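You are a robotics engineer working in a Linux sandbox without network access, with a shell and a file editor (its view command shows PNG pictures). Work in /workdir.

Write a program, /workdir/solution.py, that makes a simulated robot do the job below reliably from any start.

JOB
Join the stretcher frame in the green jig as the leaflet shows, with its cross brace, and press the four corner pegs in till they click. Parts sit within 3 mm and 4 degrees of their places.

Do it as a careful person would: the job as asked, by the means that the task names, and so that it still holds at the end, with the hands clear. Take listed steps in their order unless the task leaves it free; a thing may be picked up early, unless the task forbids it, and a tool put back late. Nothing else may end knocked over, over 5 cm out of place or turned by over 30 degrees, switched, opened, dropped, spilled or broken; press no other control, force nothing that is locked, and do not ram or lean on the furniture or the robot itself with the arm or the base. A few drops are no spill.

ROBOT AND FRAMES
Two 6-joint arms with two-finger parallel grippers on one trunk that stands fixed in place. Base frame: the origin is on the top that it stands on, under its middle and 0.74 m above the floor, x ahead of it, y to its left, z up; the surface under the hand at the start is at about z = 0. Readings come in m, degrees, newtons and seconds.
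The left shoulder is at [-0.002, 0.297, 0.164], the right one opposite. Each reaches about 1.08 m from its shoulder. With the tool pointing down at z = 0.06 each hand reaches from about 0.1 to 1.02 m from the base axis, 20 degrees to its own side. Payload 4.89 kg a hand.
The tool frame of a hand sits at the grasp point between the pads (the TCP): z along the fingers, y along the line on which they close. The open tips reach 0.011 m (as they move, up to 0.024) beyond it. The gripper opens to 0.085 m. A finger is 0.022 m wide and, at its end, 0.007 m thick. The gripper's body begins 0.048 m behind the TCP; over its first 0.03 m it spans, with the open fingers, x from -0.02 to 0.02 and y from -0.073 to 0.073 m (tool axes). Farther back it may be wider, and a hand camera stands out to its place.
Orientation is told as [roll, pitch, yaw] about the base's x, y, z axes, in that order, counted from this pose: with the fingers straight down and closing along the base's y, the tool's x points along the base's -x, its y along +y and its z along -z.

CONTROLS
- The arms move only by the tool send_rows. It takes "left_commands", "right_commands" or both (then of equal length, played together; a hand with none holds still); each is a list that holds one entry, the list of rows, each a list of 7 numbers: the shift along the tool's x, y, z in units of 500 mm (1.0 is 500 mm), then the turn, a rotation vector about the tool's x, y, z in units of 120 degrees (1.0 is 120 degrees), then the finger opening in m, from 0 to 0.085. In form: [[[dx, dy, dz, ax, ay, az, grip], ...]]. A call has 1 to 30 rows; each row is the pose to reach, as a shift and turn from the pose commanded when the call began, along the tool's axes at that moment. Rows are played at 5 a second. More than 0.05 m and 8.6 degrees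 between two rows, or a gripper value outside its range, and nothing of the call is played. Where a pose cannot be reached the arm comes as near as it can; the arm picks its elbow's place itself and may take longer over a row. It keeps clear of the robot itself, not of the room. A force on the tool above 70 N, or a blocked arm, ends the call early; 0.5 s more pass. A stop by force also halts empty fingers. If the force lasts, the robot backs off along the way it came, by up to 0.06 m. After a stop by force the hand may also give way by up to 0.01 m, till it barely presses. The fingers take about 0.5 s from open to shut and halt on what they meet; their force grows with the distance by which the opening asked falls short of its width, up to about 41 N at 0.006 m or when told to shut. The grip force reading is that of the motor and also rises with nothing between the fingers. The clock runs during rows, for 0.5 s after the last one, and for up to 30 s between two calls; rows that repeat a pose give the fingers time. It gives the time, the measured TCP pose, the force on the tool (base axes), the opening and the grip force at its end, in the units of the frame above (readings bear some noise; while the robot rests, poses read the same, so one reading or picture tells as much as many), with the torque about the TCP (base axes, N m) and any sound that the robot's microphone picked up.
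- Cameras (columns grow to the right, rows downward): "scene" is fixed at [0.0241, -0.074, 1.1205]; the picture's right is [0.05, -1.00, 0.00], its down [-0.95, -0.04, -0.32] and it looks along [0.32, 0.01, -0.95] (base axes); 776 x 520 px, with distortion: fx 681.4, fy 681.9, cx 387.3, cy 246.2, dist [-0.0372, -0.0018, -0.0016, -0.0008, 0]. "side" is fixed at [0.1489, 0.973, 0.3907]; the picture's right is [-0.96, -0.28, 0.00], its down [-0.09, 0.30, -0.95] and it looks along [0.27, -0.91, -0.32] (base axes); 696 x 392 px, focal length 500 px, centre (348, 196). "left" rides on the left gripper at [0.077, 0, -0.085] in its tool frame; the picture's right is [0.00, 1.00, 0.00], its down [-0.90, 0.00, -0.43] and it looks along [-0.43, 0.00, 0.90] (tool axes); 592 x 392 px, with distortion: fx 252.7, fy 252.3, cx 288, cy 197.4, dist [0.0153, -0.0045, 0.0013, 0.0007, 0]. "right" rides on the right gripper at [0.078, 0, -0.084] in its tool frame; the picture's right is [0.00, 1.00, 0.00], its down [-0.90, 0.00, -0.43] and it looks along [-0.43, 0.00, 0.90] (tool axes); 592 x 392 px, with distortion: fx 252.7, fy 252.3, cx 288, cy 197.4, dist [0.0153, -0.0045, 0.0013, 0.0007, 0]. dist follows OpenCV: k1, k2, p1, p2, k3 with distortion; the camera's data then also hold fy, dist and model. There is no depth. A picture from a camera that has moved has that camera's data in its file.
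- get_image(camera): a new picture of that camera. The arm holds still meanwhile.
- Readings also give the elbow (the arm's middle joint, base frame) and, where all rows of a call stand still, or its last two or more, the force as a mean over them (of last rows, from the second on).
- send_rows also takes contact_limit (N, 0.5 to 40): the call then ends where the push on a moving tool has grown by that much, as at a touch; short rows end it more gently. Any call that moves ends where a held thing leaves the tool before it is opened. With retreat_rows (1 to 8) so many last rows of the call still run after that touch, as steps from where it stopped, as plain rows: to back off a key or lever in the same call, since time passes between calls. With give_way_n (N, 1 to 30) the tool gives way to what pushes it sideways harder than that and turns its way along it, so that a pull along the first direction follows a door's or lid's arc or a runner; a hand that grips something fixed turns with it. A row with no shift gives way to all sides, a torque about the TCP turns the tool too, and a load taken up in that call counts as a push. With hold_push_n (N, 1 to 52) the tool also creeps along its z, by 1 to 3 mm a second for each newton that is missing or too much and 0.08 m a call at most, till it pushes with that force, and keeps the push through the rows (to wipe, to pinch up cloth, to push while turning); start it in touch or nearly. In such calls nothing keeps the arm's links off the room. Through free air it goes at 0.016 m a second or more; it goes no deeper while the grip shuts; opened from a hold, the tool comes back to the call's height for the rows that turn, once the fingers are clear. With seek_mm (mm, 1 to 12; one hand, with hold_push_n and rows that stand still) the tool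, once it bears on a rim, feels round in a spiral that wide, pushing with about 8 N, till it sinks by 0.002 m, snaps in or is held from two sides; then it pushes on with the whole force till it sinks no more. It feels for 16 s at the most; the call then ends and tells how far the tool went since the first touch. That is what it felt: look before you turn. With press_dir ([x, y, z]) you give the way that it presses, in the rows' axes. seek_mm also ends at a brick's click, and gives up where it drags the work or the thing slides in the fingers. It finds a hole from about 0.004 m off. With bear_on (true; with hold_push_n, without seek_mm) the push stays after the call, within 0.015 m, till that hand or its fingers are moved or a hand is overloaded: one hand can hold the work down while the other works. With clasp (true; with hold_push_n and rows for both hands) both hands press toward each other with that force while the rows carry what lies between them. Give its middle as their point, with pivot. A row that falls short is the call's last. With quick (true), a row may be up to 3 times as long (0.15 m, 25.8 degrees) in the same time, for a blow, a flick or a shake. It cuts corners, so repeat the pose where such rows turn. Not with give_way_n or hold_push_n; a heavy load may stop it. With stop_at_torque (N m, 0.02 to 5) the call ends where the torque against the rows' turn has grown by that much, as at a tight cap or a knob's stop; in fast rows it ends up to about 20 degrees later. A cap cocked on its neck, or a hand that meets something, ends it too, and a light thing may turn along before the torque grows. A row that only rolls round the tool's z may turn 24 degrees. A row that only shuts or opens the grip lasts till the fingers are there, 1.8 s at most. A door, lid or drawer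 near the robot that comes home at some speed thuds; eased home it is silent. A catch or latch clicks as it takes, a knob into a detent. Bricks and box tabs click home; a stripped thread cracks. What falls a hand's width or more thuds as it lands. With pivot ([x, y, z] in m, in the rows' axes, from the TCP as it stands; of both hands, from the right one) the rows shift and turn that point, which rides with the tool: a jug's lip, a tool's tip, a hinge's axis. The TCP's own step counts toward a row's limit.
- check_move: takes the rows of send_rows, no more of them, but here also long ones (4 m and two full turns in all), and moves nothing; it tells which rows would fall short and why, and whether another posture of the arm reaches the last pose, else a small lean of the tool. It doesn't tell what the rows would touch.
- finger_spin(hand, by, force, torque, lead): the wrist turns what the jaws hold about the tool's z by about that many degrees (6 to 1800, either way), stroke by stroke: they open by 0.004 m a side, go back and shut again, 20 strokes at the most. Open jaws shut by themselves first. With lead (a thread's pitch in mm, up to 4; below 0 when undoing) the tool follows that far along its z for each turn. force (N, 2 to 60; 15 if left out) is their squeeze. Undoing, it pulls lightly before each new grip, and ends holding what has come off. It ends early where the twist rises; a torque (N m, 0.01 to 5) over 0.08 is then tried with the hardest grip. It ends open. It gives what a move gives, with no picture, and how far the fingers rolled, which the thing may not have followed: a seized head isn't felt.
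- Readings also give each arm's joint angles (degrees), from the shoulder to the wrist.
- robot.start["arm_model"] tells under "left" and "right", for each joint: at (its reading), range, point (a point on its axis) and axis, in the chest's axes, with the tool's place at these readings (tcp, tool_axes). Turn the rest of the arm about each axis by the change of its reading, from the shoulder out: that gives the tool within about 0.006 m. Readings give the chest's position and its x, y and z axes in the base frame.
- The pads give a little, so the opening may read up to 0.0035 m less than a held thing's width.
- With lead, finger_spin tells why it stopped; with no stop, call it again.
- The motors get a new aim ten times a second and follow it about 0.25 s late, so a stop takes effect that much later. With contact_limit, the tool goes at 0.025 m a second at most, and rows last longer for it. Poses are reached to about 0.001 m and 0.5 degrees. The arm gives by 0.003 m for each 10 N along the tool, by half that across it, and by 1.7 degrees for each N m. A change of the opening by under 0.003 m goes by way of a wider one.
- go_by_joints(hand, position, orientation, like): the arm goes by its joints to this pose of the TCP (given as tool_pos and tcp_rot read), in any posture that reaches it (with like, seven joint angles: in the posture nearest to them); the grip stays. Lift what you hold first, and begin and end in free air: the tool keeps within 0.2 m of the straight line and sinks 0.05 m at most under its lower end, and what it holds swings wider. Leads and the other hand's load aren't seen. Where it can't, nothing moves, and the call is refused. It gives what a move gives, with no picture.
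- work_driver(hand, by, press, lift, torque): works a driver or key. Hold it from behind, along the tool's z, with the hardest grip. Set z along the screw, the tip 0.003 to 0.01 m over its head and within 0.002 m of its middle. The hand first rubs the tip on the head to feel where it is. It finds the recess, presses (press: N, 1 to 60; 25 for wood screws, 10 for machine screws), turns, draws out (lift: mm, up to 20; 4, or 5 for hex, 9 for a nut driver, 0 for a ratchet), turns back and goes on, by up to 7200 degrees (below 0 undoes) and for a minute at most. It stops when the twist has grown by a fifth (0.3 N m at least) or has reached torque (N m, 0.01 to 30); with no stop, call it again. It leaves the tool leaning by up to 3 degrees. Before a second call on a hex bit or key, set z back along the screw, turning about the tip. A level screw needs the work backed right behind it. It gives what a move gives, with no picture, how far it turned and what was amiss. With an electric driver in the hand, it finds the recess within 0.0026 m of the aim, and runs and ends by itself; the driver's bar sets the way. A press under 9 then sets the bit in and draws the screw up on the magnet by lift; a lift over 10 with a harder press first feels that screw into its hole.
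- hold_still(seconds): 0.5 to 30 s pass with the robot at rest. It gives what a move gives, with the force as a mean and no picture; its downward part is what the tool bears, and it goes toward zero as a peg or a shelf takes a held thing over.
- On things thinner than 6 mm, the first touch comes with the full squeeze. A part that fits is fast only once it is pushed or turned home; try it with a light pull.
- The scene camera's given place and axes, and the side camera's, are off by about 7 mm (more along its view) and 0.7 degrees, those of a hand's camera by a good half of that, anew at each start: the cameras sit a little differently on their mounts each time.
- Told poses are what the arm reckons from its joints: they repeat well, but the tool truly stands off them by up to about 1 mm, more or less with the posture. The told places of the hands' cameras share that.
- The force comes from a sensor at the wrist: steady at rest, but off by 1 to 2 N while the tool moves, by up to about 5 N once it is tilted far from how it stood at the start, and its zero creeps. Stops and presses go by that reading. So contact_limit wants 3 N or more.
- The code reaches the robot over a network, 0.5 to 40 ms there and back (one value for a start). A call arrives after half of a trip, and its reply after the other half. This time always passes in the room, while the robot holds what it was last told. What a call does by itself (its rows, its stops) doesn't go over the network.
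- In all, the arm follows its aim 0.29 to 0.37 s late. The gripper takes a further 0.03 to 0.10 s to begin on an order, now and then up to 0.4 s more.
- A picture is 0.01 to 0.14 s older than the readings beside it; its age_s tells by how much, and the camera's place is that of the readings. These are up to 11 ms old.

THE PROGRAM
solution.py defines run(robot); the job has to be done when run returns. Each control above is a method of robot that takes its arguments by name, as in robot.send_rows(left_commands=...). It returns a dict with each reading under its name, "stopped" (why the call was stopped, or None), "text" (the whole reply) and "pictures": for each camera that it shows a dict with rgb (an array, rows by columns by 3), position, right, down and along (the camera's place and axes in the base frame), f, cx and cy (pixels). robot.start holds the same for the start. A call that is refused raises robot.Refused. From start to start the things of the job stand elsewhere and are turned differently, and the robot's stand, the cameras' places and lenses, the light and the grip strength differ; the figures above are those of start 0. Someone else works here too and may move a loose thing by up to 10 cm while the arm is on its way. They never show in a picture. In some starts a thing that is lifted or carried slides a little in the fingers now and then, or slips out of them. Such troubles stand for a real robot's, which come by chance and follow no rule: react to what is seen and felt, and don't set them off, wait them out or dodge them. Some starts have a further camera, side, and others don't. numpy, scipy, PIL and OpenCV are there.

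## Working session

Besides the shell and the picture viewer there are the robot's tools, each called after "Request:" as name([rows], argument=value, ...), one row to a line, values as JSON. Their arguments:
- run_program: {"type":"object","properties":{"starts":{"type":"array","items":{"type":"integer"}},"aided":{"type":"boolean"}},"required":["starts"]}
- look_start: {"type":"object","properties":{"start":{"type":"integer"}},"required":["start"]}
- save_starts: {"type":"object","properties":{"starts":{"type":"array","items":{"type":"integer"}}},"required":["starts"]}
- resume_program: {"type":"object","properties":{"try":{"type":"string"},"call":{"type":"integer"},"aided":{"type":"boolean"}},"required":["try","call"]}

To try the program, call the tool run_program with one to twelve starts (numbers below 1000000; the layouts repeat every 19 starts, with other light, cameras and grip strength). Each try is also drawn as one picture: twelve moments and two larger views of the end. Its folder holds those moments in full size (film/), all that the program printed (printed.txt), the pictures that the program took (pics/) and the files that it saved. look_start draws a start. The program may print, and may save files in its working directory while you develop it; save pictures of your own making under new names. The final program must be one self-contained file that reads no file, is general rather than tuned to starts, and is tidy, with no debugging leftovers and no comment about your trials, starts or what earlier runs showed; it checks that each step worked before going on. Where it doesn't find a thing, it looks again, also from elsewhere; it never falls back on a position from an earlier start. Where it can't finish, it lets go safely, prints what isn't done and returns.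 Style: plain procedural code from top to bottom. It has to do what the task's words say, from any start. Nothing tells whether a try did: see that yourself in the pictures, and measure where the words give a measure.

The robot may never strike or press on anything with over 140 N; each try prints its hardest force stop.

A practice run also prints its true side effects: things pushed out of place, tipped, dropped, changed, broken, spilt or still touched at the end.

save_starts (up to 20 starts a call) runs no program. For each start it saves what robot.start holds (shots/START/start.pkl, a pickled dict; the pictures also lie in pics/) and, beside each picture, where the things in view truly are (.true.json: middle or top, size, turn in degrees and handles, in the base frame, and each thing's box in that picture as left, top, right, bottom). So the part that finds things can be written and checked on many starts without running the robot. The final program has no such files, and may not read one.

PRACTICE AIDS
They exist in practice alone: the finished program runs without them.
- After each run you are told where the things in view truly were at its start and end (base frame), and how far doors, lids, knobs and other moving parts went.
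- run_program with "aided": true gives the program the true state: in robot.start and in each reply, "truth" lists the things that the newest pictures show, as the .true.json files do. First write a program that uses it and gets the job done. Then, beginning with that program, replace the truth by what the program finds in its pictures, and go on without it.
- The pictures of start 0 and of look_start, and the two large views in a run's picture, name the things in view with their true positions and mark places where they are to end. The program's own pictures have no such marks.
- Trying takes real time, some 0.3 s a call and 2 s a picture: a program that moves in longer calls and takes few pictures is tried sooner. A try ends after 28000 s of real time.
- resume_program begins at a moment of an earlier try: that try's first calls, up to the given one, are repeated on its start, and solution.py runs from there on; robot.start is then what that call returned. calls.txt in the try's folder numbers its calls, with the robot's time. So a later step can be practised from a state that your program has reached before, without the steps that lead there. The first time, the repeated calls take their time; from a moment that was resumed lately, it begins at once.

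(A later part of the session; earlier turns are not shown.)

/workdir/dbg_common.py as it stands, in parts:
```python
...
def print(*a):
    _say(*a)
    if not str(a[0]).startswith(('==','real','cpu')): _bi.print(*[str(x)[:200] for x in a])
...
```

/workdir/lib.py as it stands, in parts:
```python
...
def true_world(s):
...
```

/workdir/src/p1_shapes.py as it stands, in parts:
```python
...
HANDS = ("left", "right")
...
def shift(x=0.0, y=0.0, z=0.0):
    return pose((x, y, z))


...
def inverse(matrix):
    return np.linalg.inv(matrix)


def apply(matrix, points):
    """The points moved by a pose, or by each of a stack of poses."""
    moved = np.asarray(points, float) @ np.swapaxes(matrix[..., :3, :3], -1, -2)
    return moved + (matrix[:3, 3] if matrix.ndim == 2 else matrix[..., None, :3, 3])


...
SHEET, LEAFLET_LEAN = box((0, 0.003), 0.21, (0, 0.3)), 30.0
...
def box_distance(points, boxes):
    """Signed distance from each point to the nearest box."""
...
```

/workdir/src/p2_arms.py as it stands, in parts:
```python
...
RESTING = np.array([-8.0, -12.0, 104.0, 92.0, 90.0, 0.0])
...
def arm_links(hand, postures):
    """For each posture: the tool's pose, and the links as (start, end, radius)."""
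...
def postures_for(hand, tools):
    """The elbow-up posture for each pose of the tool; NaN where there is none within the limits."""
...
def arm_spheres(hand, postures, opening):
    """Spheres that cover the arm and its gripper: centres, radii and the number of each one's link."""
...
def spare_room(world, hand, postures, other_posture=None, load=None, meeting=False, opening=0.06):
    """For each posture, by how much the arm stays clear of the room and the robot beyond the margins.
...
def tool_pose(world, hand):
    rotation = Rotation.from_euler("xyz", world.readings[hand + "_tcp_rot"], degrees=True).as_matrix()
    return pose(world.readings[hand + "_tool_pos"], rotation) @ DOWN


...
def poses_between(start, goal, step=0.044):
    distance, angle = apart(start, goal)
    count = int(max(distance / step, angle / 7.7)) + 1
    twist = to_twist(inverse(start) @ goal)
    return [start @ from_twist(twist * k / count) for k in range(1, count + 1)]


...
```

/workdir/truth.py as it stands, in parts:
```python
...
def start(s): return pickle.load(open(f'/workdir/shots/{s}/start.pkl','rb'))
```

```bash
cd /workdir; cat lib.py; cat dbg_common.py; cat src/p5_*.py
```

```text
import glob as _g
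exec(''.join(open(f).read() for f in sorted(_g.glob('/workdir/src/p*.py'))))
np.set_printoptions(precision=4,suppress=True,linewidth=200)
def blank(readings):
    return Record(robot=None,readings=readings,opening={h:0.085 for h in HANDS},held={h:None for h in HANDS},heard='',mounts={},joined=[],loose=[],lost=[],refused={h:[] for h in HANDS},room_margin=0.015,idle_steps=0)
def draw(view,items,scale=1.5,others=None):
    im=np.clip(view.rgb[:,:,::-1]*(0.6+0.4*view.free[...,None]),0,255).astype(np.uint8)
    im=cv2.resize(im,None,fx=scale,fy=scale,interpolation=cv2.INTER_CUBIC)
    for it in items:
        m=match_edges(view,it,items if others is None else others,2)
        if not m: continue
        px=project(view,apply(it.pose,m.points)); ok=m.trust*np.exp(-(m.offsets/1.3)**4)>0.5
        for p,o in zip(px,ok): cv2.circle(im,tuple(((p+0.5)*scale-0.5).round().astype(int).tolist()),1,(255,255,0) if o else (0,0,255),-1)
    return im
def sheet(ims,cols,path='/workdir/tmp/a.png'):
    h=max(i.shape[0] for i in ims); w=max(i.shape[1] for i in ims)
    ims=[cv2.copyMakeBorder(i,0,h-i.shape[0],0,w-i.shape[1],0) for i in ims]
    while len(ims)%cols: ims.append(ims[0]*0)
    cv2.imwrite(path,np.vstack([np.hstack(ims[i:i+cols]) for i in range(0,len(ims),cols)]))
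import pickle,time,truth as TR
def load(path):
    L,mounts,poses,rw,fw=pickle.load(open(path+'/log.pkl','rb'))[:5]
    w=blank(None); w.mounts={k:Record(pose=p) for k,p in mounts.items()}
    w.jig=thing(JIG,poses['jig']); w.board=thing(BOARD,poses['board']); w.leaflet=thing(LEAFLET,poses['leaflet']); w.right_wall=rw; w.far_wall=fw
    V=[]
    for k,l in enumerate(L):
        w.readings=l['rd']; p=dict(l['pic']); p['rgb']=cv2.imdecode(np.frombuffer(l['png'],np.uint8),1)
        V.append(make_view(w,l['cam'],p)); V[-1].number=k
    return w,V
NAMES={'long bar':'long stretcher bar','short bar':'short stretcher bar','cross brace':'cross brace','peg':'corner peg'}
def compare(parts,s):
    T=[t for t in TR.truth(s%19) if t['name'] in NAMES.values()]
    for p in parts:
        c=apply(p.pose,p.shape.bounds.mean(0)); t=min(T,key=lambda t:length(c-t['centre'])+(t['name']!=NAMES[p.shape.name])*0.01); t['hit']=1
        e=(c-t['centre'])*1000; tilt=np.degrees(np.arccos(np.clip(p.pose[2,2],-1,1)))
        bad=length(e)>3 or abs(tilt-t['tilt'])>8 or t['name']!=NAMES[p.shape.name]
        print('  ','BAD' if bad else '   ',p.shape.name,c.round(3),'err',e.round(1),'tilt',round(tilt),t['tilt'],'fit',round(getattr(p,'fit',0),2))
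    for t in T:
        if 'hit' not in t: print('   MISSED',t['name'],t['centre'],t['tilt'])
def true_world(s):
    st=TR.start(s); w=blank(st); w.lost=[]; T=TR.truth(s); g=lambda n:[t for t in T if t['name']==n]
    w.robot=Record(start=st); w.mounts={c:told_mount(w,c) for c in st['pictures']}
    b=np.array((g('stretcher work board') or [dict(centre=[.359,.098,0])])[0]['centre']); l=(g('stretcher leaflet') or [dict(centre=[.634,.133])])[0]['centre']; j=g('stretcher jig')[0]
    w.board=thing(BOARD,shift(b[0],b[1],.014)); w.jig=thing(JIG,shift(*j['centre'][:2],.034)@turn('z',j['yaw']))
    w.leaflet=thing(LEAFLET,shift(l[0]-.0965,l[1],.005)@turn('y',30)); w.right_wall=b[1]-.635; w.far_wall=b[0]+.375
    for t in T:
        for sh,_ in PART_COUNTS:
            if NAMES[sh.name]!=t['name']: continue
            P=shift(*t['centre'])@turn('z',t['yaw']); opts=[P@turn(a,k*t['tilt']) for a in ('x','y') for k in (1,-1)]
            if sh is PEG: opts=[o@shift(z=.0025) for o in opts]
            if t['tilt']==90: opts=opts[:2]
            def bad(o): return abs(distance_to_things(apply(o,sh.surface),[w.board,w.jig]).min())
            p=thing(sh,min(opts,key=bad)); lay_flat(w,p); p.true=t; w.loose.append(p)
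    return w

_SH={s.name:s for s in (LONG_BAR,SHORT_BAR,BRACE,PEG,JIG,BOARD,LEAFLET)}
_pk=pickle
_d=open('/workdir/dbg_common.py').read()
exec(_d[_d.index('def tw('):_d.index('def _rd(')])
_cache={}
def log2(run):
    if run not in _cache: _cache[run]=pickle.load(open('/workdir/runs/%s/log2.pkl'%run,'rb'))
    return _cache[run]
def world_at(run,k,ck=False):
    e=log2(run)[1 if ck else 0][k]; w=blank(e['rd']); _unstate(w,e['state']); return w
def view_of(run,k,mounts=None):
    l=log2(run)[0][k]; w=world_at(run,k)
    if mounts: w.mounts=mounts
    p=dict(l['pic']); p['rgb']=cv2.imdecode(np.frombuffer(l['png'],np.uint8),1)
    v=make_view(w,l['cam'],p,l.get('close',any(w.held.values()) and l['cam']!='scene')); v.number=k; return v
def things_at(run,k):
    w=world_at(run,k)
    return [x for x in [w.board,w.jig]+w.joined+w.loose if x]+[thing(h.shape,tool_pose(w,n)@h.pose) for n,h in w.held.items() if h]
def show(run,ks,cols=2,scale=1.3,marks=True):
    ims=[]
    for k in ks:
        im=draw(view_of(run,k),things_at(run,k) if marks else [],scale); cv2.putText(im,str(k),(5,20),0,0.7,(255,255,255),2); ims.append(im)
    sheet(ims,cols)
def dbg(*a): print('   ',*a)
def crop(run,k,point,items=None,half=55,scale=4,gamma=0.8,text=''):
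    v=view_of(run,k); im=draw(v,items or [],scale,[]); im=cv2.copyMakeBorder(im,*[half*scale]*4,0)
    c=(np.clip(project(v,np.array(point,float)[None])[0],0,np.array(v.free.shape[::-1])-1)*scale).astype(int)
    im=im[c[1]:c[1]+2*half*scale,c[0]:c[0]+2*half*scale].copy(); im=(255*(im/255)**gamma).astype(np.uint8)
    cv2.putText(im,'%s %d %s %s'%(run[4:],k,v.camera,text),(5,20),0,0.55,(255,255,0),2); return im


# ======== development only
import pickle as _pk, time as _tm, base64 as _b64, traceback as _tb
np.set_printoptions(precision=4,suppress=True,linewidth=200)
_LOG=[]; _CK=[]; _W=[None]; _T0=_tm.process_time()
_SH={s.name:s for s in (LONG_BAR,SHORT_BAR,BRACE,PEG,JIG,BOARD,LEAFLET)}
import builtins as _bi
_F=open('dbg.txt','w')
def _say(*a): _bi.print(*a,file=_F,flush=True)
def print(*a):
    _say(*a)
    if not str(a[0]).startswith(('==','real','cpu')): _bi.print(*[str(x)[:200] for x in a])
def dbg(*a): _say('   [%.0f]'%(_W[0].readings['t'] if _W[0] else 0),*a)
def tw(m,at=np.eye(4)):
    t=to_twist(inverse(at)@m@at); return 'mm %s deg %s'%((t[:3]*1000).round(1),np.degrees(t[3:]).round(1))
def _dump(x):
    if x is None: return None
    d=dict(vars(x)); d['shape']=x.shape.name
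    if 'seat' in d: d['seat']=[k for k,s in enumerate(SEATS[x.shape.name]) if s is x.seat][0]
    return d
def _undump(d):
    if d is None: return None
    x=Record(**d); x.shape=_SH[d['shape']]
    if 'seat' in d: x.seat=SEATS[d['shape']][d['seat']]
    return x
def _state(w):
    d={k:v for k,v in vars(w).items() if k not in('robot','calibration','readings','held','mounts','joined','loose','jig','board','leaflet')}
    d['lost']=[_dump(x) for x in w.lost]
    d.update(held={h:_dump(x) for h,x in w.held.items()},mounts={k:m.pose for k,m in w.mounts.items()},joined=[_dump(x) for x in w.joined],loose=[_dump(x) for x in w.loose])
    d.update({k:_dump(getattr(w,k,None)) for k in('jig','board','leaflet')})
    return _pk.loads(_pk.dumps(d))
def _unstate(w,d):
    vars(w).update(_pk.loads(_pk.dumps(d)))
    w.held={h:_undump(x) for h,x in d['held'].items()}; w.mounts={k:Record(pose=p) for k,p in d['mounts'].items()}
    w.joined=[_undump(x) for x in d['joined']]; w.loose=[_undump(x) for x in d['loose']]; w.lost=[_undump(x) for x in d.get('lost',[])]
    for k in('jig','board','leaflet'): setattr(w,k,_undump(d[k]))
def _rd(w): return {k:x for k,x in w.readings.items() if k not in('pictures','arm_model','text')}
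def restore(world):
    _W[0]=world
    if _RESUME: world.surveyed=True; world.calibration=[1]; _unstate(world,_pk.loads(_b64.b64decode(_RESUME)))
    return bool(_RESUME)
def checkpoint(world):
    _CK.append(dict(t=world.readings['t'],state=_state(world),rd=_rd(world)))
    if len(_CK)>_MAXSTALL and len(_CK[-_MAXSTALL]['state']['joined'])>=len(world.joined): raise RuntimeError('stalled')
    print('== checkpoint',len(_CK)-1,'t',world.readings['t'],'cpu %.0f'%(_tm.process_time()-_T0),'pics',len(_LOG),'joined',len(world.joined),'loose',len(world.loose),{h:x.shape.name for h,x in world.held.items() if x})
_make_view=make_view
def make_view(world,camera,picture,close):
    v=_make_view(world,camera,picture,close); v.number=len(_LOG)
    _LOG.append(dict(close=close,cam=camera,pic={k:x for k,x in picture.items() if k!='rgb'},png=cv2.imencode('.png',np.asarray(picture['rgb']))[1].tobytes(),rd=_rd(world),state=_state(world)))
    return v
_told=told_mount
def told_mount(world,camera): return None if _RESUME else _told(world,camera)
_play=play
def play(world,hand,tools,**options):
    a=tool_pose(world,hand)
    try: r=_play(world,hand,tools,**options)
    except Setback:
        print('PLAY-SHORT',world.readings['text'][:700].replace('\n',' | ')); raise
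    d=apart(tool_pose(world,hand),tools[-1])
    if (r and not options) or (not r and (d[0]>0.007 or d[1]>1)):
        print('PLAY',hand,len(tools),'short by',np.round(d,4),'joints',world.readings[hand+'_joint angles'],'other',posture(world,OTHER[hand]).round(),'\n  ',world.readings['stopped'])
    if world.readings.get('heard') and 'snap' not in str(world.readings.get('heard')): dbg('HEARD',world.readings['heard'])
    return r
_agrees=robot_agrees
def robot_agrees(world,hand,tools,then):
    r=_agrees(world,hand,tools,then)
    if not r:
        some=[tools[k] for k in np.unique(np.linspace(0,len(tools)-1,26).round().astype(int))]+list(then)
        dbg('ROBOT DISAGREES',hand,len(some),len(then),postures_for(hand,np.array(some))[::9].round().tolist(),posture(world,OTHER[hand]).round(),world.robot.check_move(**as_rows(world,hand,tool_pose(world,hand),some))['text'].split('(',1)[-1][:200])
        _DIS.append(1)
        if len(_DIS)>_MAXDIS: raise RuntimeError('too many')
    return r
_run=run
_TIMES={}
class _Timed:
    def __init__(s,r): s.r=r; s.start=r.start; s.Refused=r.Refused
    def __getattr__(s,n):
        def f(**k):
            t=_tm.time()
            try: return getattr(s.r,n)(**k)
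            finally: e=_TIMES.setdefault(n,[0,0]); e[0]+=1; e[1]+=round(_tm.time()-t,2)
        return f
def run(robot):
    t0=_tm.time()
    try: _run(_Timed(robot))
    finally:
        print('real %.0f'%(_tm.time()-t0),{k:(a,round(b)) for k,(a,b) in _TIMES.items()},_tm.strftime('%H:%M:%S',_tm.gmtime(t0)))
        _pk.dump((_LOG,_CK),open('log2.pkl','wb')); print('cpu',_tm.process_time()-_T0,'pics',len(_LOG))
_RESUME=None; _DIS=[]; _MAXDIS=70; _MAXSTALL=30
# ---------------------------------------------------------------- finding the loose parts

PART_COUNTS = ((LONG_BAR, 2), (BRACE, 1), (SHORT_BAR, 2), (PEG, 4))
SEARCH_STEP, SEARCH_HEIGHT, DIRECTIONS = 0.0025, 0.025, 8
RESTING_HEIGHTS = (-0.005, 0.0, 0.014, 0.024, 0.034, 0.052)
FAIR_FIT, GOOD_FIT = 0.58, 0.75


def edge_maps(rgb, usable):
    """For each direction of the normal: near 1 on an edge, near 0 a few pixels away from any."""
    across, down = (cv2.Sobel(rgb, -1, *order, ksize=1) for order in ((1, 0), (0, 1)))
    xx, xy, yy = (np.mean(a * b, axis=-1) for a, b in ((across, across), (across, down), (down, down)))
    strength, angle = np.sqrt(xx + yy) / (rgb.mean(axis=-1) + 25), np.arctan2(2 * xy, xx - yy) / 2
    here = np.indices(strength.shape)[::-1].transpose(1, 2, 0)
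    step = np.stack([np.cos(angle), np.sin(angle)], axis=-1)
    crest = (strength >= read_at(strength, here + step)) & (strength >= read_at(strength, here - step))
    trust = np.clip((strength - 0.03) / 0.05, 0, 1) * crest * (usable > 0.9)
    maps = []
    for k in range(DIRECTIONS):
        edges = (trust * np.clip(np.cos(2 * angle - 2 * np.pi * k / DIRECTIONS) * 4 - 2.5, 0, 1)).astype(np.float32)
        spread = [weight * cv2.dilate(edges, cv2.getStructuringElement(cv2.MORPH_ELLIPSE, (size, size)))
                  for size, weight in ((1, 1.0), (3, 0.85), (5, 0.55), (7, 0.25))]
        maps.append(np.max(spread, axis=0))
    return np.stack(maps, axis=-1)


def rough_scores(views, shape, poses):
    """For each pose of the shape, by how much its edge samples find edges in the views."""
    samples, scores = shape.samples, np.zeros(len(poses))
    for view in views:
        if view.edges is None:
            view.edges = (edge_maps(view.rgb, view.free) - 0.35 * view.free[..., None]).astype(np.float16)
        local = (inverse(camera_pose(view)) @ poses).astype(np.float32)
        which, sample = np.nonzero(facing_samples(samples, inverse(local)[:, :3, 3]))
        pixels, ahead = (to_pixels(view, apply(local, samples[:, 0] + step * samples[:, 1])[which, sample])
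                         for step in (0, 0.001))
        direction = np.arctan2(*(ahead - pixels).T[::-1]) * DIRECTIONS / np.pi + DIRECTIONS / 2
        column, row = np.clip(pixels.round(), 0, np.array(view.free.shape[::-1]) - 1).astype(int).T
        scores += np.bincount(which, view.edges[row, column, direction.round().astype(int) % DIRECTIONS], len(poses))
    return scores


def seen_from_above(world, view, centre, radius):
    """The view drawn on a level grid: the grid's points, colours, and where a new part could show."""
    unexplained, eye = view.free.copy(), camera_pose(view)[:3, 3]
    for item in known_things(world):
        samples = visible_samples(view, item, [])
        ends = [project(view, apply(item.pose, samples[:, 0] + step * samples[:, 1])) for step in (-0.011, 0.011)]
        cv2.polylines(unexplained, list(np.stack(ends, axis=1).round().astype(np.int32)), False, 0, 5)
    for step in (0.02, SEARCH_STEP):
        ticks = np.arange(-radius, radius, step)
        grid = np.stack(np.meshgrid(centre[0] + ticks, centre[1] + ticks, [SEARCH_HEIGHT]), axis=-1)[:, :, 0]
        pixels, back = project(view, grid), inverse(world.leaflet.pose)
        usable = ~rays_hit(apply(back, grid.reshape(-1, 3)), apply(back, eye), PRINTED_PART[None], behind=True)
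        usable = usable.reshape(grid.shape[:2]) & on_the_table(world, grid) & (unit(eye - grid)[..., 2] > 0.6)
        usable = usable * read_at(unexplained, pixels)
        if step > SEARCH_STEP and usable.any():
            centre = (grid[usable > 0].min(axis=0) + grid[usable > 0].max(axis=0)) / 2
            radius = min(radius, length(grid[usable > 0] - centre).max() + 0.02)
    return grid, read_at(view.rgb, pixels), usable


def on_the_table(world, points):
    x, y = points[..., 0], points[..., 1]
    return (x > -0.05) & (x < world.far_wall - 0.025) & (y > world.right_wall + 0.02) & (y < world.board.pose[1, 3] + 0.68)


def peaks_of(scores, size, least):
    return np.nonzero((scores >= cv2.dilate(scores, np.ones((size, size)))) & (scores > least))


def peg_hints(grid, rgb, usable):
    """Small reddish spots, as (score, shapes, points)."""
    redness = np.log((rgb[..., 0] + 10) / (rgb[..., 1] + 10)).clip(0.15)
    spots = cv2.GaussianBlur(redness, (0, 0), 1.5) - cv2.GaussianBlur(redness, (0, 0), 6)
    scores = spots * cv2.GaussianBlur(usable, (0, 0), 2)
    return [(scores[k] * 4, (PEG,), grid[k][None]) for k in zip(*peaks_of(scores, 9, 0.06))]


def bar_hints(grid, rgb, usable):
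    """Pairs of long parallel edges with cross edges at their ends, as (score, shapes, both ends)."""
    maps, size = cv2.split(edge_maps(rgb, usable)), len(grid)
    hints = []
    for angle in np.arange(0, 180, 2.5):
        rotation = cv2.getRotationMatrix2D((size / 2, size / 2), angle, 1)
        ends, sides = (cv2.warpAffine(maps[(round(angle * DIRECTIONS / 180) + k) % DIRECTIONS], rotation, (size, size))
                       for k in (0, DIRECTIONS // 2))
        ends = cv2.dilate(cv2.blur(ends, (1, 7)), np.ones((1, 5)))
        for shapes in ((LONG_BAR,), (SHORT_BAR, BRACE)):
            half = round(shapes[0].bounds[1, 0] / SEARCH_STEP)
            lines = cv2.blur(sides, (2 * half, 1))
            scores = np.max([np.minimum(np.roll(lines, gap, 0), np.roll(lines, -gap, 0)) for gap in (4, 5, 6, 7)], axis=0)
            scores *= 0.6 + 0.25 * (np.roll(ends, half, 1) + np.roll(ends, -half, 1))
            for row, column in zip(*peaks_of(scores, 21, 0.3)):
                spot = grid[0, 0] + SEARCH_STEP * np.append(cv2.invertAffineTransform(rotation) @ (column, row, 1), 0)
                hints.append((scores[row, column], shapes, spot + np.outer((-1, 1), radial(angle)) * half * SEARCH_STEP))
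    return hints


def on_sight_line(eye, point, height):
    return eye + (point - eye) * (height - eye[2]) / (point[2] - eye[2])


def guesses_for(shape, eye, points):
    """The ways in which the shape could lie so that it shows at the points."""
    guesses = []
    if shape is PEG:
        stances = [(np.eye(4), SHAFT_LENGTH), (turn("x", 180), HEAD_HEIGHT)]
        stances += [(turn("z", angle) @ turn("x", 90), HEAD_RADIUS) for angle in range(0, 360, 30)]
        for (rotation, height), base in product(stances, RESTING_HEIGHTS[1:]):
            head = on_sight_line(eye, points[0], base + height + rotation[2, 2] * 0.004)
            guesses.append(pose(head) @ rotation @ shift(z=-0.004))
        return np.array(guesses)
    for roll, bases in product(range(0, 360, 45), product(RESTING_HEIGHTS, repeat=2)):
        half = np.abs(radial(roll)[:2]) @ shape.bounds[1, :0:-1]
        first, second = (on_sight_line(eye, point, base + 1.6 * half) - 0.6 * half * UP for point, base in zip(points, bases))
        along = unit(second - first)
        across = unit(np.cross(UP, along))
        guesses.append(pose((first + second) / 2, np.transpose([along, across, np.cross(along, across)])) @ turn("x", roll))
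    return np.array(guesses)


def likely_poses(views, shape, guesses):
    """The best few different poses, from a random search round the guesses."""
    generator = np.random.default_rng(0)
    spread = np.array((0.002, 0.002, 0.002, 0.1, 0.1, 0) if shape is PEG else (0.006, 0.004, 0.003, 0.06, 0.01, 0.015))
    for copies, keep, scale in ((5, 40, 1.0), (15, 30, 0.7), (15, 30, 0.4)):
        twists = generator.normal(0, 1, (len(guesses) * copies, 6)) * spread * scale
        twists[::copies] = 0
        nudges = np.tile(np.eye(4), (len(twists), 1, 1))
        nudges[:, :3, :3], nudges[:, :3, 3] = Rotation.from_rotvec(twists[:, 3:]).as_matrix(), twists[:, :3]
        guesses = np.repeat(guesses, copies, axis=0) @ nudges
        guesses = guesses[np.argsort(-rough_scores(views, shape, guesses))]
        stance = np.round(guesses[:, :3, 2] * 1.4) @ (1, 3, 9)
        rank = np.array([np.sum(stance[:k] == stance[k]) for k in range(len(guesses))])
        guesses, rank = guesses[rank < keep // 4][:keep], rank[rank < keep // 4][:keep]
    return guesses[rank == 0][:3]


def best_views(views, item, count):
    """The views that show the item best."""
    points = apply(item.pose, item.shape.samples[::5, 0])

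    def worth(view):
        sight = camera_pose(view)[:3, 3] - item.pose[:3, 3]
        return read_at(view.free, project(view, points)).mean() * np.sqrt(view.focal[0] / length(sight)) * sight[2] / length(sight)
    ranked = sorted(views, key=worth, reverse=True)[:count]
    return [view for view in ranked if worth(view) > 0.35 * worth(ranked[0])]


def lying_spread(part):
    """How the pose of a resting part may be wrong: hardly at all in height and slope if it lies flat."""
    upright = np.abs(part.pose[2, :3])
    if upright.max() < 0.9999:
        return np.array([0.01, 0.01, 0.01, 0.05, 0.05, 0.05])
    return np.concatenate([np.where(upright > 0.9, 0.0002, 0.01), np.where(upright > 0.9, 0.15, 0.002)])


def lay_flat(world, part):
    """Levels a part that nearly lies flat and is borne all round its middle. Tells whether it rests on anything."""
    others, surface = known_things(world, part), part.shape.surface
    axis = np.abs(part.pose[2, :3]).argmax()
    top = part.pose[:3, axis] * np.sign(part.pose[2, axis])
    if part.shape is PEG and axis < 2:
        part.pose = part.pose @ turn("z", np.degrees(np.arctan2(part.pose[2, 1], part.pose[2, 0])))
        top = (part.pose @ turn("y", -PEG_SLOPE * (part.pose[2, 2] > 0.15)))[:3, 0]
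    level = pose(part.pose[:3, 3], Rotation.from_rotvec(np.cross(top, UP)).as_matrix() @ part.pose[:3, :3])
    drops = np.arange(-0.006, 0.0061, 0.0005)
    gaps = distance_to_things(apply(level, surface) + drops[:, None, None] * UP, others).min(axis=1)
    swing = length(apply(level, surface) - apply(part.pose, surface)).max()
    if swing < 0.0045 and gaps[0] < 0 < gaps[-1]:
        level = shift(z=np.interp(0, np.maximum.accumulate(gaps), drops)) @ level
        borne = surface[distance_to_things(apply(level, surface), others) < 0.002]
        if part.shape is PEG or np.sum(borne.min(axis=0) * borne.max(axis=0) < 0) >= 2:
            part.pose = level
        return True
    points = apply(part.pose, surface)
    gaps = distance_to_things(points, others)
    return abs(gaps.min()) < 0.0045 and (part.shape is PEG or np.ptp(points[gaps < 0.0045, 2]) > 0.006)


def follow_hint(world, views, eye, shapes, points):
    """The part that explains a hint best, or None."""
    found, others = [], known_things(world)
    for shape in shapes:
        guesses = guesses_for(shape, eye, points)
        chosen = best_views(views, thing(shape, guesses[7]), 4)
        for place in likely_poses(chosen[:3], shape, guesses) if len(chosen) > 1 else ():
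            part = thing(shape, place)
            if refit(chosen, part, others, reaches=(4, 3, 2))[0] > 0.4 and lay_flat(world, part):
                part.fit, count = refit(chosen, part, others, lying_spread(part), (3, 2))
                part.merit = (part.fit - 0.45) * count
                lay_flat(world, part)
                found += [part] if part.fit > FAIR_FIT and part.merit > 12 else []
    return max(found, key=lambda part: part.merit, default=None)


def is_missing(world, shape):
    have = [part for part in world.joined + world.loose + list(world.held.values()) if part and part.shape is shape]
    return any(kind is shape and len(have) < count for kind, count in PART_COUNTS)


def is_taken(world, points):
    """Whether a known part lies at one of the points."""
    return any(box_distance(apply(inverse(part.pose), points), part.shape.boxes).min() < 0.004
               for part in world.loose + world.joined)


def search_views(world, views, centre, radius, more_views=()):
    """Adds the missing parts that the views show round the centre to the loose parts."""
    hints = []
    for view in views:
        above = seen_from_above(world, view, centre, radius)
        bars = bar_hints(*above) if any(is_missing(world, shape) for shape in (LONG_BAR, SHORT_BAR, BRACE)) else []
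        hints += [(*hint, camera_pose(view)[:3, 3]) for hint in peg_hints(*above) + bars]
    tried, doubtful = [], []
    for _, shapes, points, eye in sorted(hints, key=lambda hint: -hint[0]):
        middle = points.mean(axis=0)
        repeats = [other for kinds, spot, other in tried if kinds[0] is shapes[0] and length(spot - middle) < 0.03]
        if (not any(is_missing(world, shape) for shape in shapes) or len(tried) > 36 or len(repeats) > 1
                or any(length(other - eye) < 0.01 for other in repeats)
                or is_taken(world, np.array([on_sight_line(eye, middle, z) for z in np.arange(0, 0.07, 0.005)]))):
            continue
        tried.append((shapes, middle, eye))
        part = follow_hint(world, [*views, *more_views], eye, shapes, points)
        if part and part.fit > GOOD_FIT and is_missing(world, part.shape) and not is_taken(world, part.pose[None, :3, 3]):
            world.loose.append(part)
            dbg("found", part.shape.name, part.pose[:3, 3], part.pose[2, :3].round(2), "%.2f" % part.fit)
        elif part:
            doubtful.append(part)
    for part in sorted(doubtful, key=lambda part: -part.fit):
        if is_missing(world, part.shape) and not is_taken(world, part.pose[None, :3, 3]):
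            world.loose.append(part)
            dbg("doubtful", part.shape.name, part.pose[:3, 3], part.pose[2, :3].round(2), "%.2f" % part.fit)


def part_points(part):
    low, high = part.shape.bounds[:, 0] * 1.15
    return apply(part.pose, [(x, y, 0) for x in np.linspace(low, high, 7) for y in (-0.02, 0.02)])


def forget_moved_parts(world, views):
    """Strikes out the loose parts that the views should show and do not."""
    for part in list(world.loose):
        trial = thing(part.shape, part.pose)
        share, count = refit(views, trial, known_things(world, part), lying_spread(part) * 0.3, (5, 3, 2))
        if share < 0.4 and count > (14 if part.shape is PEG else 35):
            world.loose = [other for other in world.loose if other is not part]
            world.lost.append(part)
            dbg("forgot", part.shape.name, part.pose[:3, 3], "%.2f" % share, count)


def search_round(world, centre, reach, distance):
    """Looks at a place from two sides and brings the loose parts there up to date."""
    views = look_from_two_sides(world, patch(shift(*centre[:2], 0.02), reach, reach), distance)
    forget_moved_parts(world, views)
    search_views(world, views, centre, reach + 0.2)


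def survey(world, earlier, distance):
    """Looks over the table, zone by zone, and finds the loose parts."""
    views = []
    for x, y, half_x, half_y in ((0.02, 0.38, 0.2, 0.2), (0.08, -0.38, 0.18, 0.2), (-0.16, -0.22, 0.1, 0.22)):
        views += look_from_two_sides(world, patch(world.board.pose @ shift(x, y), half_x, half_y), distance, views)
    views.append(take_view(world, "scene"))
    if earlier:
        refine_cameras(world, earlier + views)
    forget_moved_parts(world, views[-1:])
    search_views(world, views, world.board.pose[:3, 3], 0.7, earlier)


def search_for_lost(world):
    """Looks round the places from which parts have gone."""
    while world.lost:
        part = world.lost.pop()
        for reach, distance in ((0.08, 0.2), (0.17, 0.3)):
            if is_missing(world, part.shape):
                search_round(world, part.pose[:3, 3], reach, distance)
        dbg("searched for", part.shape.name, part.pose[:3, 3], "still missing" if is_missing(world, part.shape) else "found")


def search_everywhere(world, shape):
    """Looks for a missing part all over the table, and then piece by piece."""
    survey(world, [], 0.26)
    for y, x in product((-0.22, 0, -0.46, 0.22, 0.46), (-0.02, -0.22, 0.2)):
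        spot = apply(world.board.pose, (x, y, 0))
        if is_missing(world, shape) and on_the_table(world, spot) and (x < 0.1 or abs(y) > 0.2):
            search_round(world, spot, 0.12, 0.22)
    if is_missing(world, shape):
        world.frame_in_doubt = True
        raise Setback("a %s cannot be found" % shape.name)


def look_closely(world, old):
    """Measures a loose part anew from close by, and what lies round it. None if it has gone."""
    shape, views, part = old.shape, [], None
    ends = apply(old.pose, [(0, 0, 0.004)] if shape is PEG else [(x, 0, 0.003) for x in shape.bounds[:, 0]])
    world.loose = [other for other in world.loose if other is not old]
    world.lost.append(old)
    while len(views) < 2 or (part and part.fit < GOOD_FIT and len(views) < 4):
        views.append(look_at(world, part_points(old), 0.17 if shape is PEG else 0.2, views))
        part = follow_hint(world, views, camera_pose(views[-1])[:3, 3], (shape,), ends)
    forget_moved_parts(world, views)
    if part and not is_taken(world, part.pose[None, :3, 3]):
        part.tries = old.tries + 1
        world.loose.append(part)
        world.lost = [other for other in world.lost if other is not old]
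    else:
        dbg("not confirmed", shape.name, old.pose[:3, 3], part and part.fit, views[0].number)
        part = None
    if any(is_missing(world, kind) for kind, _ in PART_COUNTS):
        search_views(world, views, old.pose[:3, 3], 0.3)
    return part
```

```bash
cd /workdir; cp -r src src_bak32; cat > tmp/s60.py <<'E'
import sys; sys.path.insert(0,'/workdir')
from lib import *
import os
S=sorted(int(s) for s in os.listdir('shots'))
TW={}
print(arm_links('left',RESTING)[0][0].round(3))
for s in S:
    st=TR.start(s)
    if s%19 not in TW: TW[s%19]=true_world(s%19)
    T=TW[s%19]; T.readings=dict(st); T.room_margin=0
    out=[]
    other=None
    for h in HANDS:
        t=tool_pose(T,h); rest=arm_links(h,RESTING)[0][0]; up=shift(z=max(rest[2,3]-t[2,3],0))@t
        path=np.array([t]+poses_between(t,up,0.01)+poses_between(up,rest,0.01))
        P=postures_for(h,path)
        c,r,n=arm_spheres(h,P,0.085); c=c[:,n>=2]; r=r[n>=2]
        leaf=(box_distance(apply(inverse(T.leaflet.pose),c),SHEET[None])-r).min(1)
        rw=(c[...,1]-T.right_wall-r).min(1); fw=(T.far_wall-c[...,0]-r).min(1)
        sp=spare_room(T,h,P,other)
        f=lambda a:'%4.0f>%4.0f'%(a[0]*1000,a.min()*1000)
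        out.append('%s %s rot %s leaf %s wall %s all %s end %3.0f'%(h[0],t[:3,3].round(2),np.round(st[h+'_tcp_rot']).astype(int).any(),f(leaf),f(fw if h=='left' else rw),f(sp),sp[-1]*1000))
        other=RESTING
    print('%3d'%s,*out)
E
python tmp/s60.py; grep -h "stopped" runs/03*/dbg.txt runs/029*/dbg.txt | cut -c1-150 | sort | uniq -c | sort -rn | head -20
```

```text
[[-0.99  -0.139  0.     0.478]
 [-0.139  0.99  -0.     0.343]
 [ 0.    -0.    -1.     0.324]
 [ 0.     0.     0.     1.   ]]
  0 l [0.56 0.02 0.31] rot False leaf  117> 117 wall  128> 128 all   82>  82 end  82 r [ 0.37 -0.43  0.35] rot False leaf  376> 233 wall   33>  33 all   33>  33 end  70
  1 l [0.56 0.06 0.26] rot False leaf   54>  54 wall   81>  81 all   50>  50 end  82 r [ 0.42 -0.37  0.31] rot False leaf  294> 240 wall    5>   5 all    5>   5 end  20
  2 l [ 0.47 -0.03  0.26] rot False leaf  167> 167 wall  214> 211 all   82>  82 end  82 r [ 0.4  -0.46  0.34] rot False leaf  376> 239 wall    4>   4 all    4>   4 end  70
  3 l [0.45 0.48 0.34] rot False leaf  246> 192 wall  240> 211 all   81>  81 end  82 r [ 0.42 -0.37  0.36] rot False leaf  357> 288 wall    7>   7 all    7>   7 end  20
  4 l [0.55 0.13 0.26] rot False leaf   59>  59 wall   92>  92 all   55>  55 end  82 r [ 0.46 -0.32  0.37] rot False leaf  241> 229 wall   37>  20 all   37>  20 end  20
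  5 l [ 0.47 -0.09  0.36] rot False leaf  222> 193 wall  208> 208 all   82>  82 end  82 r [ 0.37 -0.42  0.29] rot False leaf  324> 220 wall   35>  35 all   35>  35 end  70
  6 l [0.47 0.09 0.36] rot False leaf  174> 142 wall  172> 161 all   82>  82 end  82 r [ 0.59 -0.33  0.26] rot False leaf  154> 154 wall   25>  20 all   25>  20 end  20
  7 l [0.55 0.09 0.31] rot False leaf   79>  79 wall   85>  85 all   75>  75 end  82 r [ 0.53 -0.36  0.29] rot False leaf  134> 134 wall    4>   4 all    4>   4 end  20
  8 l [ 0.38 -0.05  0.35] rot False leaf  287> 189 wall  282> 211 all   82>  82 end  82 r [ 0.36 -0.43  0.26] rot False leaf  336> 229 wall   33>  33 all   33>  33 end  70
  9 l [0.56 0.05 0.31] rot False leaf  116> 116 wall  130> 130 all   82>  82 end  82 r [ 0.34 -0.34  0.31] rot False leaf  353> 259 wall   33>  20 all   33>  20 end  20
 10 l [0.55 0.11 0.31] rot False leaf   82>  82 wall   89>  89 all   78>  78 end  82 r [ 0.51 -0.28  0.27] rot False leaf  154> 154 wall   65>  20 all   65>  20 end  20
 11 l [0.56 0.06 0.28] rot False leaf   99>  99 wall  131> 131 all   82>  82 end  82 r [ 0.34 -0.33  0.32] rot False leaf  360> 264 wall   34>  20 all   34>  20 end  20
 12 l [ 0.47 -0.08  0.36] rot False leaf  221> 197 wall  208> 208 all   82>  82 end  82 r [ 0.48 -0.56  0.32] rot False leaf  304> 189 wall   27>  27 all   27>  27 end  82
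 13 l [0.56 0.01 0.31] rot False leaf   69>  69 wall   78>  78 all   65>  65 end  82 r [ 0.32 -0.35  0.3 ] rot False leaf  335> 229 wall   27>  20 all   27>  20 end  20
 14 l [0.56 0.06 0.28] rot False leaf   62>  62 wall   81>  81 all   58>  58 end  82 r [ 0.51 -0.28  0.28] rot False leaf  151> 151 wall   65>  20 all   65>  20 end  20
 15 l [0.56 0.02 0.26] rot False leaf   44>  44 wall   78>  78 all   41>  41 end  82 r [ 0.41 -0.38  0.35] rot False leaf  313> 229 wall   -2>  -2 all   -2>  -2 end  20
 16 l [ 0.56 -0.    0.32] rot False leaf   84>  84 wall   77>  77 all   77>  77 end  82 r [ 0.33 -0.34  0.31] rot False leaf  340> 248 wall   32>  20 all   32>  20 end  20
 17 l [0.64 0.08 0.26] rot False leaf   16>  16 wall   46>  46 all   12>  12 end  82 r [ 0.43 -0.36  0.35] rot False leaf  315> 259 wall   11>  11 all   11>  11 end  20
 18 l [ 0.48 -0.    0.27] rot False leaf  125> 125 wall  164> 161 all   82>  82 end  82 r [ 0.41 -0.39  0.35] rot False leaf  314> 229 wall   -3>  -3 all   -3>  -3 end  20
 71 l [0.64 0.09 0.28] rot False leaf    0>   0 wall   -2>  -2 all   -7>  -7 end  82 r [ 0.51 -0.28  0.28] rot False leaf  153> 153 wall   65>  20 all   65>  20 end  20
100 l [ 0.47 -0.04  0.26] rot False leaf  165> 165 wall  213> 211 all   82>  82 end  82 r [ 0.34 -0.45  0.29] rot False leaf  373> 220 wall   32>  31 all   32>  31 end  70
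101 l [0.55 0.13 0.33] rot False leaf   91>  91 wall   93>  93 all   82>  82 end  82 r [ 0.44 -0.35  0.35] rot False leaf  271> 229 wall   17>  17 all   17>  17 end  20
102 l [0.55 0.09 0.26] rot False leaf   53>  53 wall   85>  85 all   49>  49 end  82 r [ 0.43 -0.37  0.33] rot False leaf  223> 166 wall    8>   8 all    8>   8 end  20
103 l [ 0.39 -0.03  0.36] rot False leaf  286> 189 wall  285> 211 all   82>  82 end  82 r [ 0.38 -0.41  0.28] rot False leaf  318> 229 wall   38>  38 all   38>  38 end  70
104 l [0.45 0.5  0.27] rot False leaf  234> 186 wall  240> 211 all   79>  79 end  82 r [ 0.44 -0.34  0.28] rot False leaf  265> 259 wall   22>  20 all   22>  20 end  20
105 l [0.47 0.08 0.35] rot False leaf  172> 145 wall  171> 161 all   82>  82 end  82 r [ 0.51 -0.28  0.27] rot False leaf  154> 154 wall   65>  20 all   65>  20 end  20
106 l [0.56 0.08 0.32] rot False leaf  123> 123 wall  134> 134 all   82>  82 end  82 r [ 0.34 -0.33  0.34] rot False leaf  365> 264 wall   35>  20 all   35>  20 end  20
107 l [ 0.38 -0.07  0.3 ] rot False leaf  260> 211 wall  280> 211 all   82>  82 end  82 r [ 0.42 -0.47  0.28] rot False leaf  265> 189 wall   97>  97 all   81>  81 end  82
108 l [0.46 0.44 0.33] rot False leaf  184> 142 wall  181> 161 all   82>  82 end  82 r [ 0.31 -0.36  0.32] rot False leaf  355> 229 wall   26>  19 all   26>  19 end  20
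109 l [0.47 0.03 0.29] rot False leaf  142> 142 wall  165> 161 all   82>  82 end  82 r [ 0.51 -0.28  0.27] rot False leaf  151> 151 wall   65>  20 all   65>  20 end  20
110 l [0.56 0.04 0.26] rot False leaf   45>  45 wall   79>  79 all   41>  41 end  82 r [ 0.41 -0.38  0.36] rot False leaf  310> 229 wall    1>   1 all    1>   1 end  20
111 l [0.56 0.04 0.27] rot False leaf   58>  58 wall   79>  79 all   54>  54 end  82 r [ 0.41 -0.39  0.31] rot False leaf  317> 248 wall   -2>  -2 all   -2>  -2 end  20
112 l [0.56 0.07 0.33] rot False leaf  126> 126 wall  133> 133 all   82>  82 end  82 r [ 0.33 -0.34  0.28] rot False leaf  347> 259 wall   31>  20 all   31>  20 end  20
113 l [0.56 0.01 0.33] rot False leaf   81>  81 wall   78>  78 all   76>  76 end  82 r [ 0.33 -0.34  0.33] rot False leaf  325> 229 wall   33>  20 all   33>  20 end  20
114 l [ 0.47 -0.01  0.29] rot False leaf  184> 184 wall  215> 211 all   82>  82 end  82 r [ 0.34 -0.44  0.28] rot False leaf  373> 233 wall   32>  32 all   32>  32 end  70
115 l [0.56 0.05 0.31] rot False leaf   76>  76 wall   80>  80 all   72>  72 end  82 r [ 0.43 -0.36  0.3 ] rot False leaf  277> 240 wall   10>  10 all   10>  10 end  20
116 l [ 0.56 -0.04  0.31] rot False leaf  120> 120 wall  129> 129 all   82>  82 end  82 r [ 0.38 -0.42  0.33] rot False leaf  358> 239 wall   36>  36 all   36>  36 end  70
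117 l [0.45 0.48 0.28] rot False leaf  218> 192 wall  237> 211 all   81>  81 end  82 r [ 0.31 -0.36  0.26] rot False leaf  382> 288 wall   27>  20 all   27>  20 end  20
118 l [0.55 0.12 0.3 ] rot False leaf   76>  76 wall   90>  90 all   72>  72 end  82 r [ 0.41 -0.39  0.34] rot False leaf  313> 229 wall   -3>  -3 all   -3>  -3 end  20
119 l [ 0.47 -0.    0.29] rot False leaf  180> 180 wall  214> 211 all   82>  82 end  82 r [ 0.32 -0.46  0.32] rot False leaf  386> 220 wall   34>  32 all   22>  22 end  70
120 l [0.55 0.1  0.33] rot False leaf   88>  88 wall   87>  87 all   82>  82 end  82 r [ 0.56 -0.3   0.31] rot False leaf  154> 154 wall   48>  20 all   48>  20 end  20
121 l [0.55 0.12 0.33] rot False leaf   94>  94 wall   91>  91 all   82>  82 end  82 r [ 0.43 -0.36  0.27] rot False leaf  193> 166 wall   11>  11 all   11>  11 end  20
122 l [ 0.56 -0.04  0.32] rot False leaf  121> 121 wall  129> 129 all   82>  82 end  82 r [ 0.36 -0.43  0.35] rot False leaf  373> 229 wall   33>  33 all   33>  33 end  70
123 l [0.47 0.09 0.35] rot False leaf  214> 186 wall  222> 211 all   82>  82 end  82 r [ 0.33 -0.34  0.28] rot False leaf  347> 259 wall   31>  20 all   31>  20 end  20
124 l [0.56 0.05 0.32] rot False leaf   82>  82 wall   80>  80 all   77>  77 end  82 r [ 0.51 -0.28  0.27] rot False leaf  154> 154 wall   65>  20 all   65>  20 end  20
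125 l [0.56 0.06 0.34] rot False leaf  132> 132 wall  131> 131 all   82>  82 end  82 r [ 0.41 -0.38  0.29] rot False leaf  319> 264 wall    1>   1 all    1>   1 end  20
126 l [ 0.56 -0.01  0.34] rot False leaf  125> 125 wall  128> 128 all   82>  82 end  82 r [ 0.4  -0.58  0.28] rot False leaf  356> 189 wall   27>  27 all   31>  31 end  82
127 l [0.46 0.43 0.33] rot False leaf  181> 142 wall  177> 161 all   82>  82 end  82 r [ 0.34 -0.34  0.29] rot False leaf  308> 229 wall   34>  20 all   34>  20 end  20
128 l [0.47 0.02 0.29] rot False leaf  140> 140 wall  165> 161 all   82>  82 end  82 r [ 0.51 -0.28  0.27] rot False leaf  151> 151 wall   65>  20 all   65>  20 end  20
129 l [0.57 0.55 0.26] rot False leaf  182> 130 wall   70>  70 all   70>  70 end  82 r [ 0.34 -0.34  0.31] rot False leaf  317> 229 wall   33>  20 all   33>  20 end  20
130 l [0.62 0.   0.26] rot False leaf    5>   5 wall   23>  23 all    1>   1 end  82 r [ 0.31 -0.36  0.3 ] rot False leaf  360> 248 wall   26>  19 all   26>  19 end  20
131 l [0.58 0.54 0.26] rot False leaf  184> 167 wall  113> 113 all   81>  81 end  82 r [ 0.44 -0.35  0.3 ] rot False leaf  284> 259 wall   18>  18 all   18>  18 end  20
132 l [0.44 0.49 0.33] rot False leaf  227> 142 wall  199> 161 all   79>  79 end  82 r [ 0.45 -0.34  0.32] rot False leaf  245> 229 wall   26>  20 all   26>  20 end  20
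133 l [0.56 0.02 0.35] rot False leaf  137> 137 wall  129> 129 all   82>  82 end  82 r [ 0.4  -0.44  0.28] rot False leaf  337> 233 wall   16>  16 all   16>  16 end  70
134 l [0.56 0.04 0.34] rot False leaf   92>  92 wall   79>  79 all   79>  79 end  82 r [ 0.32 -0.35  0.28] rot False leaf  334> 240 wall   28>  20 all   28>  20 end  20
135 l [ 0.56 -0.03  0.32] rot False leaf  120> 120 wall  129> 129 all   82>  82 end  82 r [ 0.38 -0.41  0.28] rot False leaf  338> 239 wall   36>  36 all   36>  36 end  70
136 l [ 0.47 -0.01  0.26] rot False leaf  168> 168 wall  215> 211 all   82>  82 end  82 r [ 0.32 -0.35  0.3 ] rot False leaf  396> 288 wall   27>  20 all   27>  20 end  20
137 l [0.56 0.07 0.26] rot False leaf   47>  47 wall   82>  82 all   43>  43 end  82 r [ 0.47 -0.31  0.36] rot False leaf  228> 227 wall   43>  20 all   43>  20 end  20
138 l [ 0.56 -0.03  0.32] rot False leaf  122> 122 wall  129> 129 all   82>  82 end  82 r [ 0.39 -0.4   0.27] rot False leaf  302> 220 wall   39>  39 all   39>  39 end  70
139 l [0.54 0.16 0.34] rot False leaf  105> 105 wall  101> 101 all   82>  82 end  82 r [ 0.57 -0.37  0.35] rot False leaf  225> 222 wall   -6>  -6 all   -6>  -6 end  20
140 l [0.55 0.12 0.29] rot False leaf   76>  76 wall   91>  91 all   73>  73 end  82 r [ 0.41 -0.38  0.36] rot False leaf  255> 166 wall    0>   0 all    0>   0 end  20
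141 l [ 0.39 -0.05  0.35] rot False leaf  285> 189 wall  282> 211 all   82>  82 end  82 r [ 0.35 -0.44  0.32] rot False leaf  383> 229 wall   32>  32 all   32>  32 end  70
142 l [0.43 0.51 0.34] rot False leaf  282> 186 wall  256> 211 all   78>  78 end  82 r [ 0.43 -0.37  0.3 ] rot False leaf  301> 259 wall    8>   8 all    8>   8 end  20
143 l [0.55 0.13 0.32] rot False leaf   92>  92 wall   93>  93 all   82>  82 end  82 r [ 0.51 -0.28  0.27] rot False leaf  153> 153 wall   65>  20 all   65>  20 end  20
144 l [0.56 0.07 0.31] rot False leaf  119> 119 wall  132> 132 all   82>  82 end  82 r [ 0.33 -0.34  0.3 ] rot False leaf  359> 264 wall   31>  20 all   31>  20 end  20
145 l [ 0.38 -0.06  0.3 ] rot False leaf  260> 211 wall  281> 211 all   82>  82 end  82 r [ 0.38 -0.42  0.32] rot False leaf  294> 189 wall  136> 136 all   80>  80 end  82
146 l [0.47 0.01 0.27] rot False leaf  124> 124 wall  165> 161 all   82>  82 end  82 r [ 0.32 -0.35  0.36] rot False leaf  353> 229 wall   29>  20 all   29>  20 end  20
147 l [0.56 0.08 0.34] rot False leaf  101> 101 wall   84>  84 all   82>  82 end  82 r [ 0.51 -0.28  0.27] rot False leaf  151> 151 wall   65>  20 all   65>  20 end  20
148 l [0.56 0.04 0.33] rot False leaf   85>  85 wall   79>  79 all   79>  79 end  82 r [ 0.45 -0.34  0.3 ] rot False leaf  238> 229 wall   25>  20 all   25>  20 end  20
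149 l [ 0.39 -0.01  0.35] rot False leaf  249> 150 wall  240> 161 all   82>  82 end  82 r [ 0.29 -0.37  0.28] rot False leaf  371> 248 wall   25>  16 all   25>  16 end  20
150 l [0.61 0.08 0.27] rot False leaf   51>  51 wall   79>  79 all   47>  47 end  82 r [ 0.44 -0.35  0.34] rot False leaf  297> 259 wall   18>  18 all   18>  18 end  20
151 l [0.62 0.07 0.28] rot False leaf    7>   7 wall   21>  21 all    2>   2 end  82 r [ 0.45 -0.34  0.36] rot False leaf  257> 229 wall   26>  20 all   26>  20 end  20
152 l [0.56 0.01 0.33] rot False leaf  130> 130 wall  129> 129 all   82>  82 end  82 r [ 0.33 -0.46  0.3 ] rot False leaf  398> 233 wall   33>  32 all   30>  30 end  70
153 l [0.39 0.01 0.36] rot False leaf  249> 147 wall  244> 161 all   82>  82 end  82 r [ 0.32 -0.35  0.3 ] rot False leaf  340> 240 wall   28>  20 all   28>  20 end  20
154 l [0.61 0.01 0.28] rot False leaf   59>  59 wall   77>  77 all   56>  56 end  82 r [ 0.45 -0.45  0.31] rot False leaf  330> 239 wall   -0>  -0 all   -0>  -0 end  70
155 l [0.45 0.48 0.27] rot False leaf  212> 192 wall  239> 211 all   81>  81 end  82 r [ 0.42 -0.37  0.32] rot False leaf  339> 288 wall    7>   7 all    7>   7 end  20
156 l [0.55 0.12 0.3 ] rot False leaf   75>  75 wall   92>  92 all   71>  71 end  82 r [ 0.48 -0.35  0.35] rot False leaf  242> 229 wall   16>  16 all   16>  16 end  20
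157 l [ 0.38 -0.08  0.36] rot False leaf  299> 197 wall  280> 211 all   82>  82 end  82 r [ 0.37 -0.42  0.3 ] rot False leaf  332> 220 wall   35>  35 all   35>  35 end  70
158 l [0.54 0.14 0.28] rot False leaf   68>  68 wall   95>  95 all   64>  64 end  82 r [ 0.55 -0.37  0.31] rot False leaf  214> 214 wall   -0>  -0 all   -0>  -0 end  20
      3 Setback: the left hand was stopped: stopped in row 4 (left hand): the force on the tool changed by as much as was asked; the commanded pose now lies o
      2 Setback: the right hand was stopped: stopped in row 7 (right hand): the held thing left the tool; the commanded pose is now the measured one.
      2 Setback: the left hand was stopped: stopped in row 7 (left hand): the held thing left the tool; the commanded pose is now the measured one.
      2    stopped in row 7 (right hand): the held thing left the tool; the commanded pose is now the measured one
      2    stopped in row 7 (left hand): the held thing left the tool; the commanded pose is now the measured one
      1 Setback: the right hand was stopped: stopped in row 8 (right hand): the held thing left the tool; the commanded pose is now the measured one.
      1 Setback: the right hand was stopped: stopped in row 4 (right hand): the force on the tool changed by as much as was asked; the commanded pose now lies
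      1 Setback: the right arm was stopped: stopped in row 6 (right hand): the held thing left the tool; the commanded pose is now the measured one.
      1 Setback: the left hand was stopped: stopped in row 8 (left hand): the held thing left the tool; the commanded pose is now the measured one.
      1 Setback: the left arm was stopped: stopped in row 9 (left hand): the held thing left the tool; the commanded pose is now the measured one.
      1 Setback: the left arm was stopped: stopped in row 4 (left hand): the force on the tool passed its limit at 79 N (the readings are from after the stop)
      1 Setback: the left arm was stopped: stopped in row 4 (left hand): the force on the tool passed its limit at 110 N (the readings are from after the stop
      1 Setback: the left arm was stopped: stopped in row 4 (left hand): the force on the tool passed its limit at 100 N (the readings are from after the stop
      1 Setback: the left arm was stopped: stopped in row 3 (left hand): the force on the tool passed its limit at 107 N (the readings are from after the stop
      1 Setback: the left arm was stopped: stopped in row 3 (left hand): the force on the tool passed its limit at 104 N (the readings are from after the stop
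      1 Setback: the left arm was stopped: stopped in row 12 (left hand): the held thing left the tool; the commanded pose is now the measured one.
      1    stopped in row 9 (left hand): the held thing left the tool; the commanded pose is now the measured one
      1    stopped in row 8 (right hand): the held thing left the tool; the commanded pose is now the measured one
      1    stopped in row 8 (left hand): the held thing left the tool; the commanded pose is now the measured one
      1    stopped in row 6 (right hand): the held thing left the tool; the commanded pose is now the measured one
```

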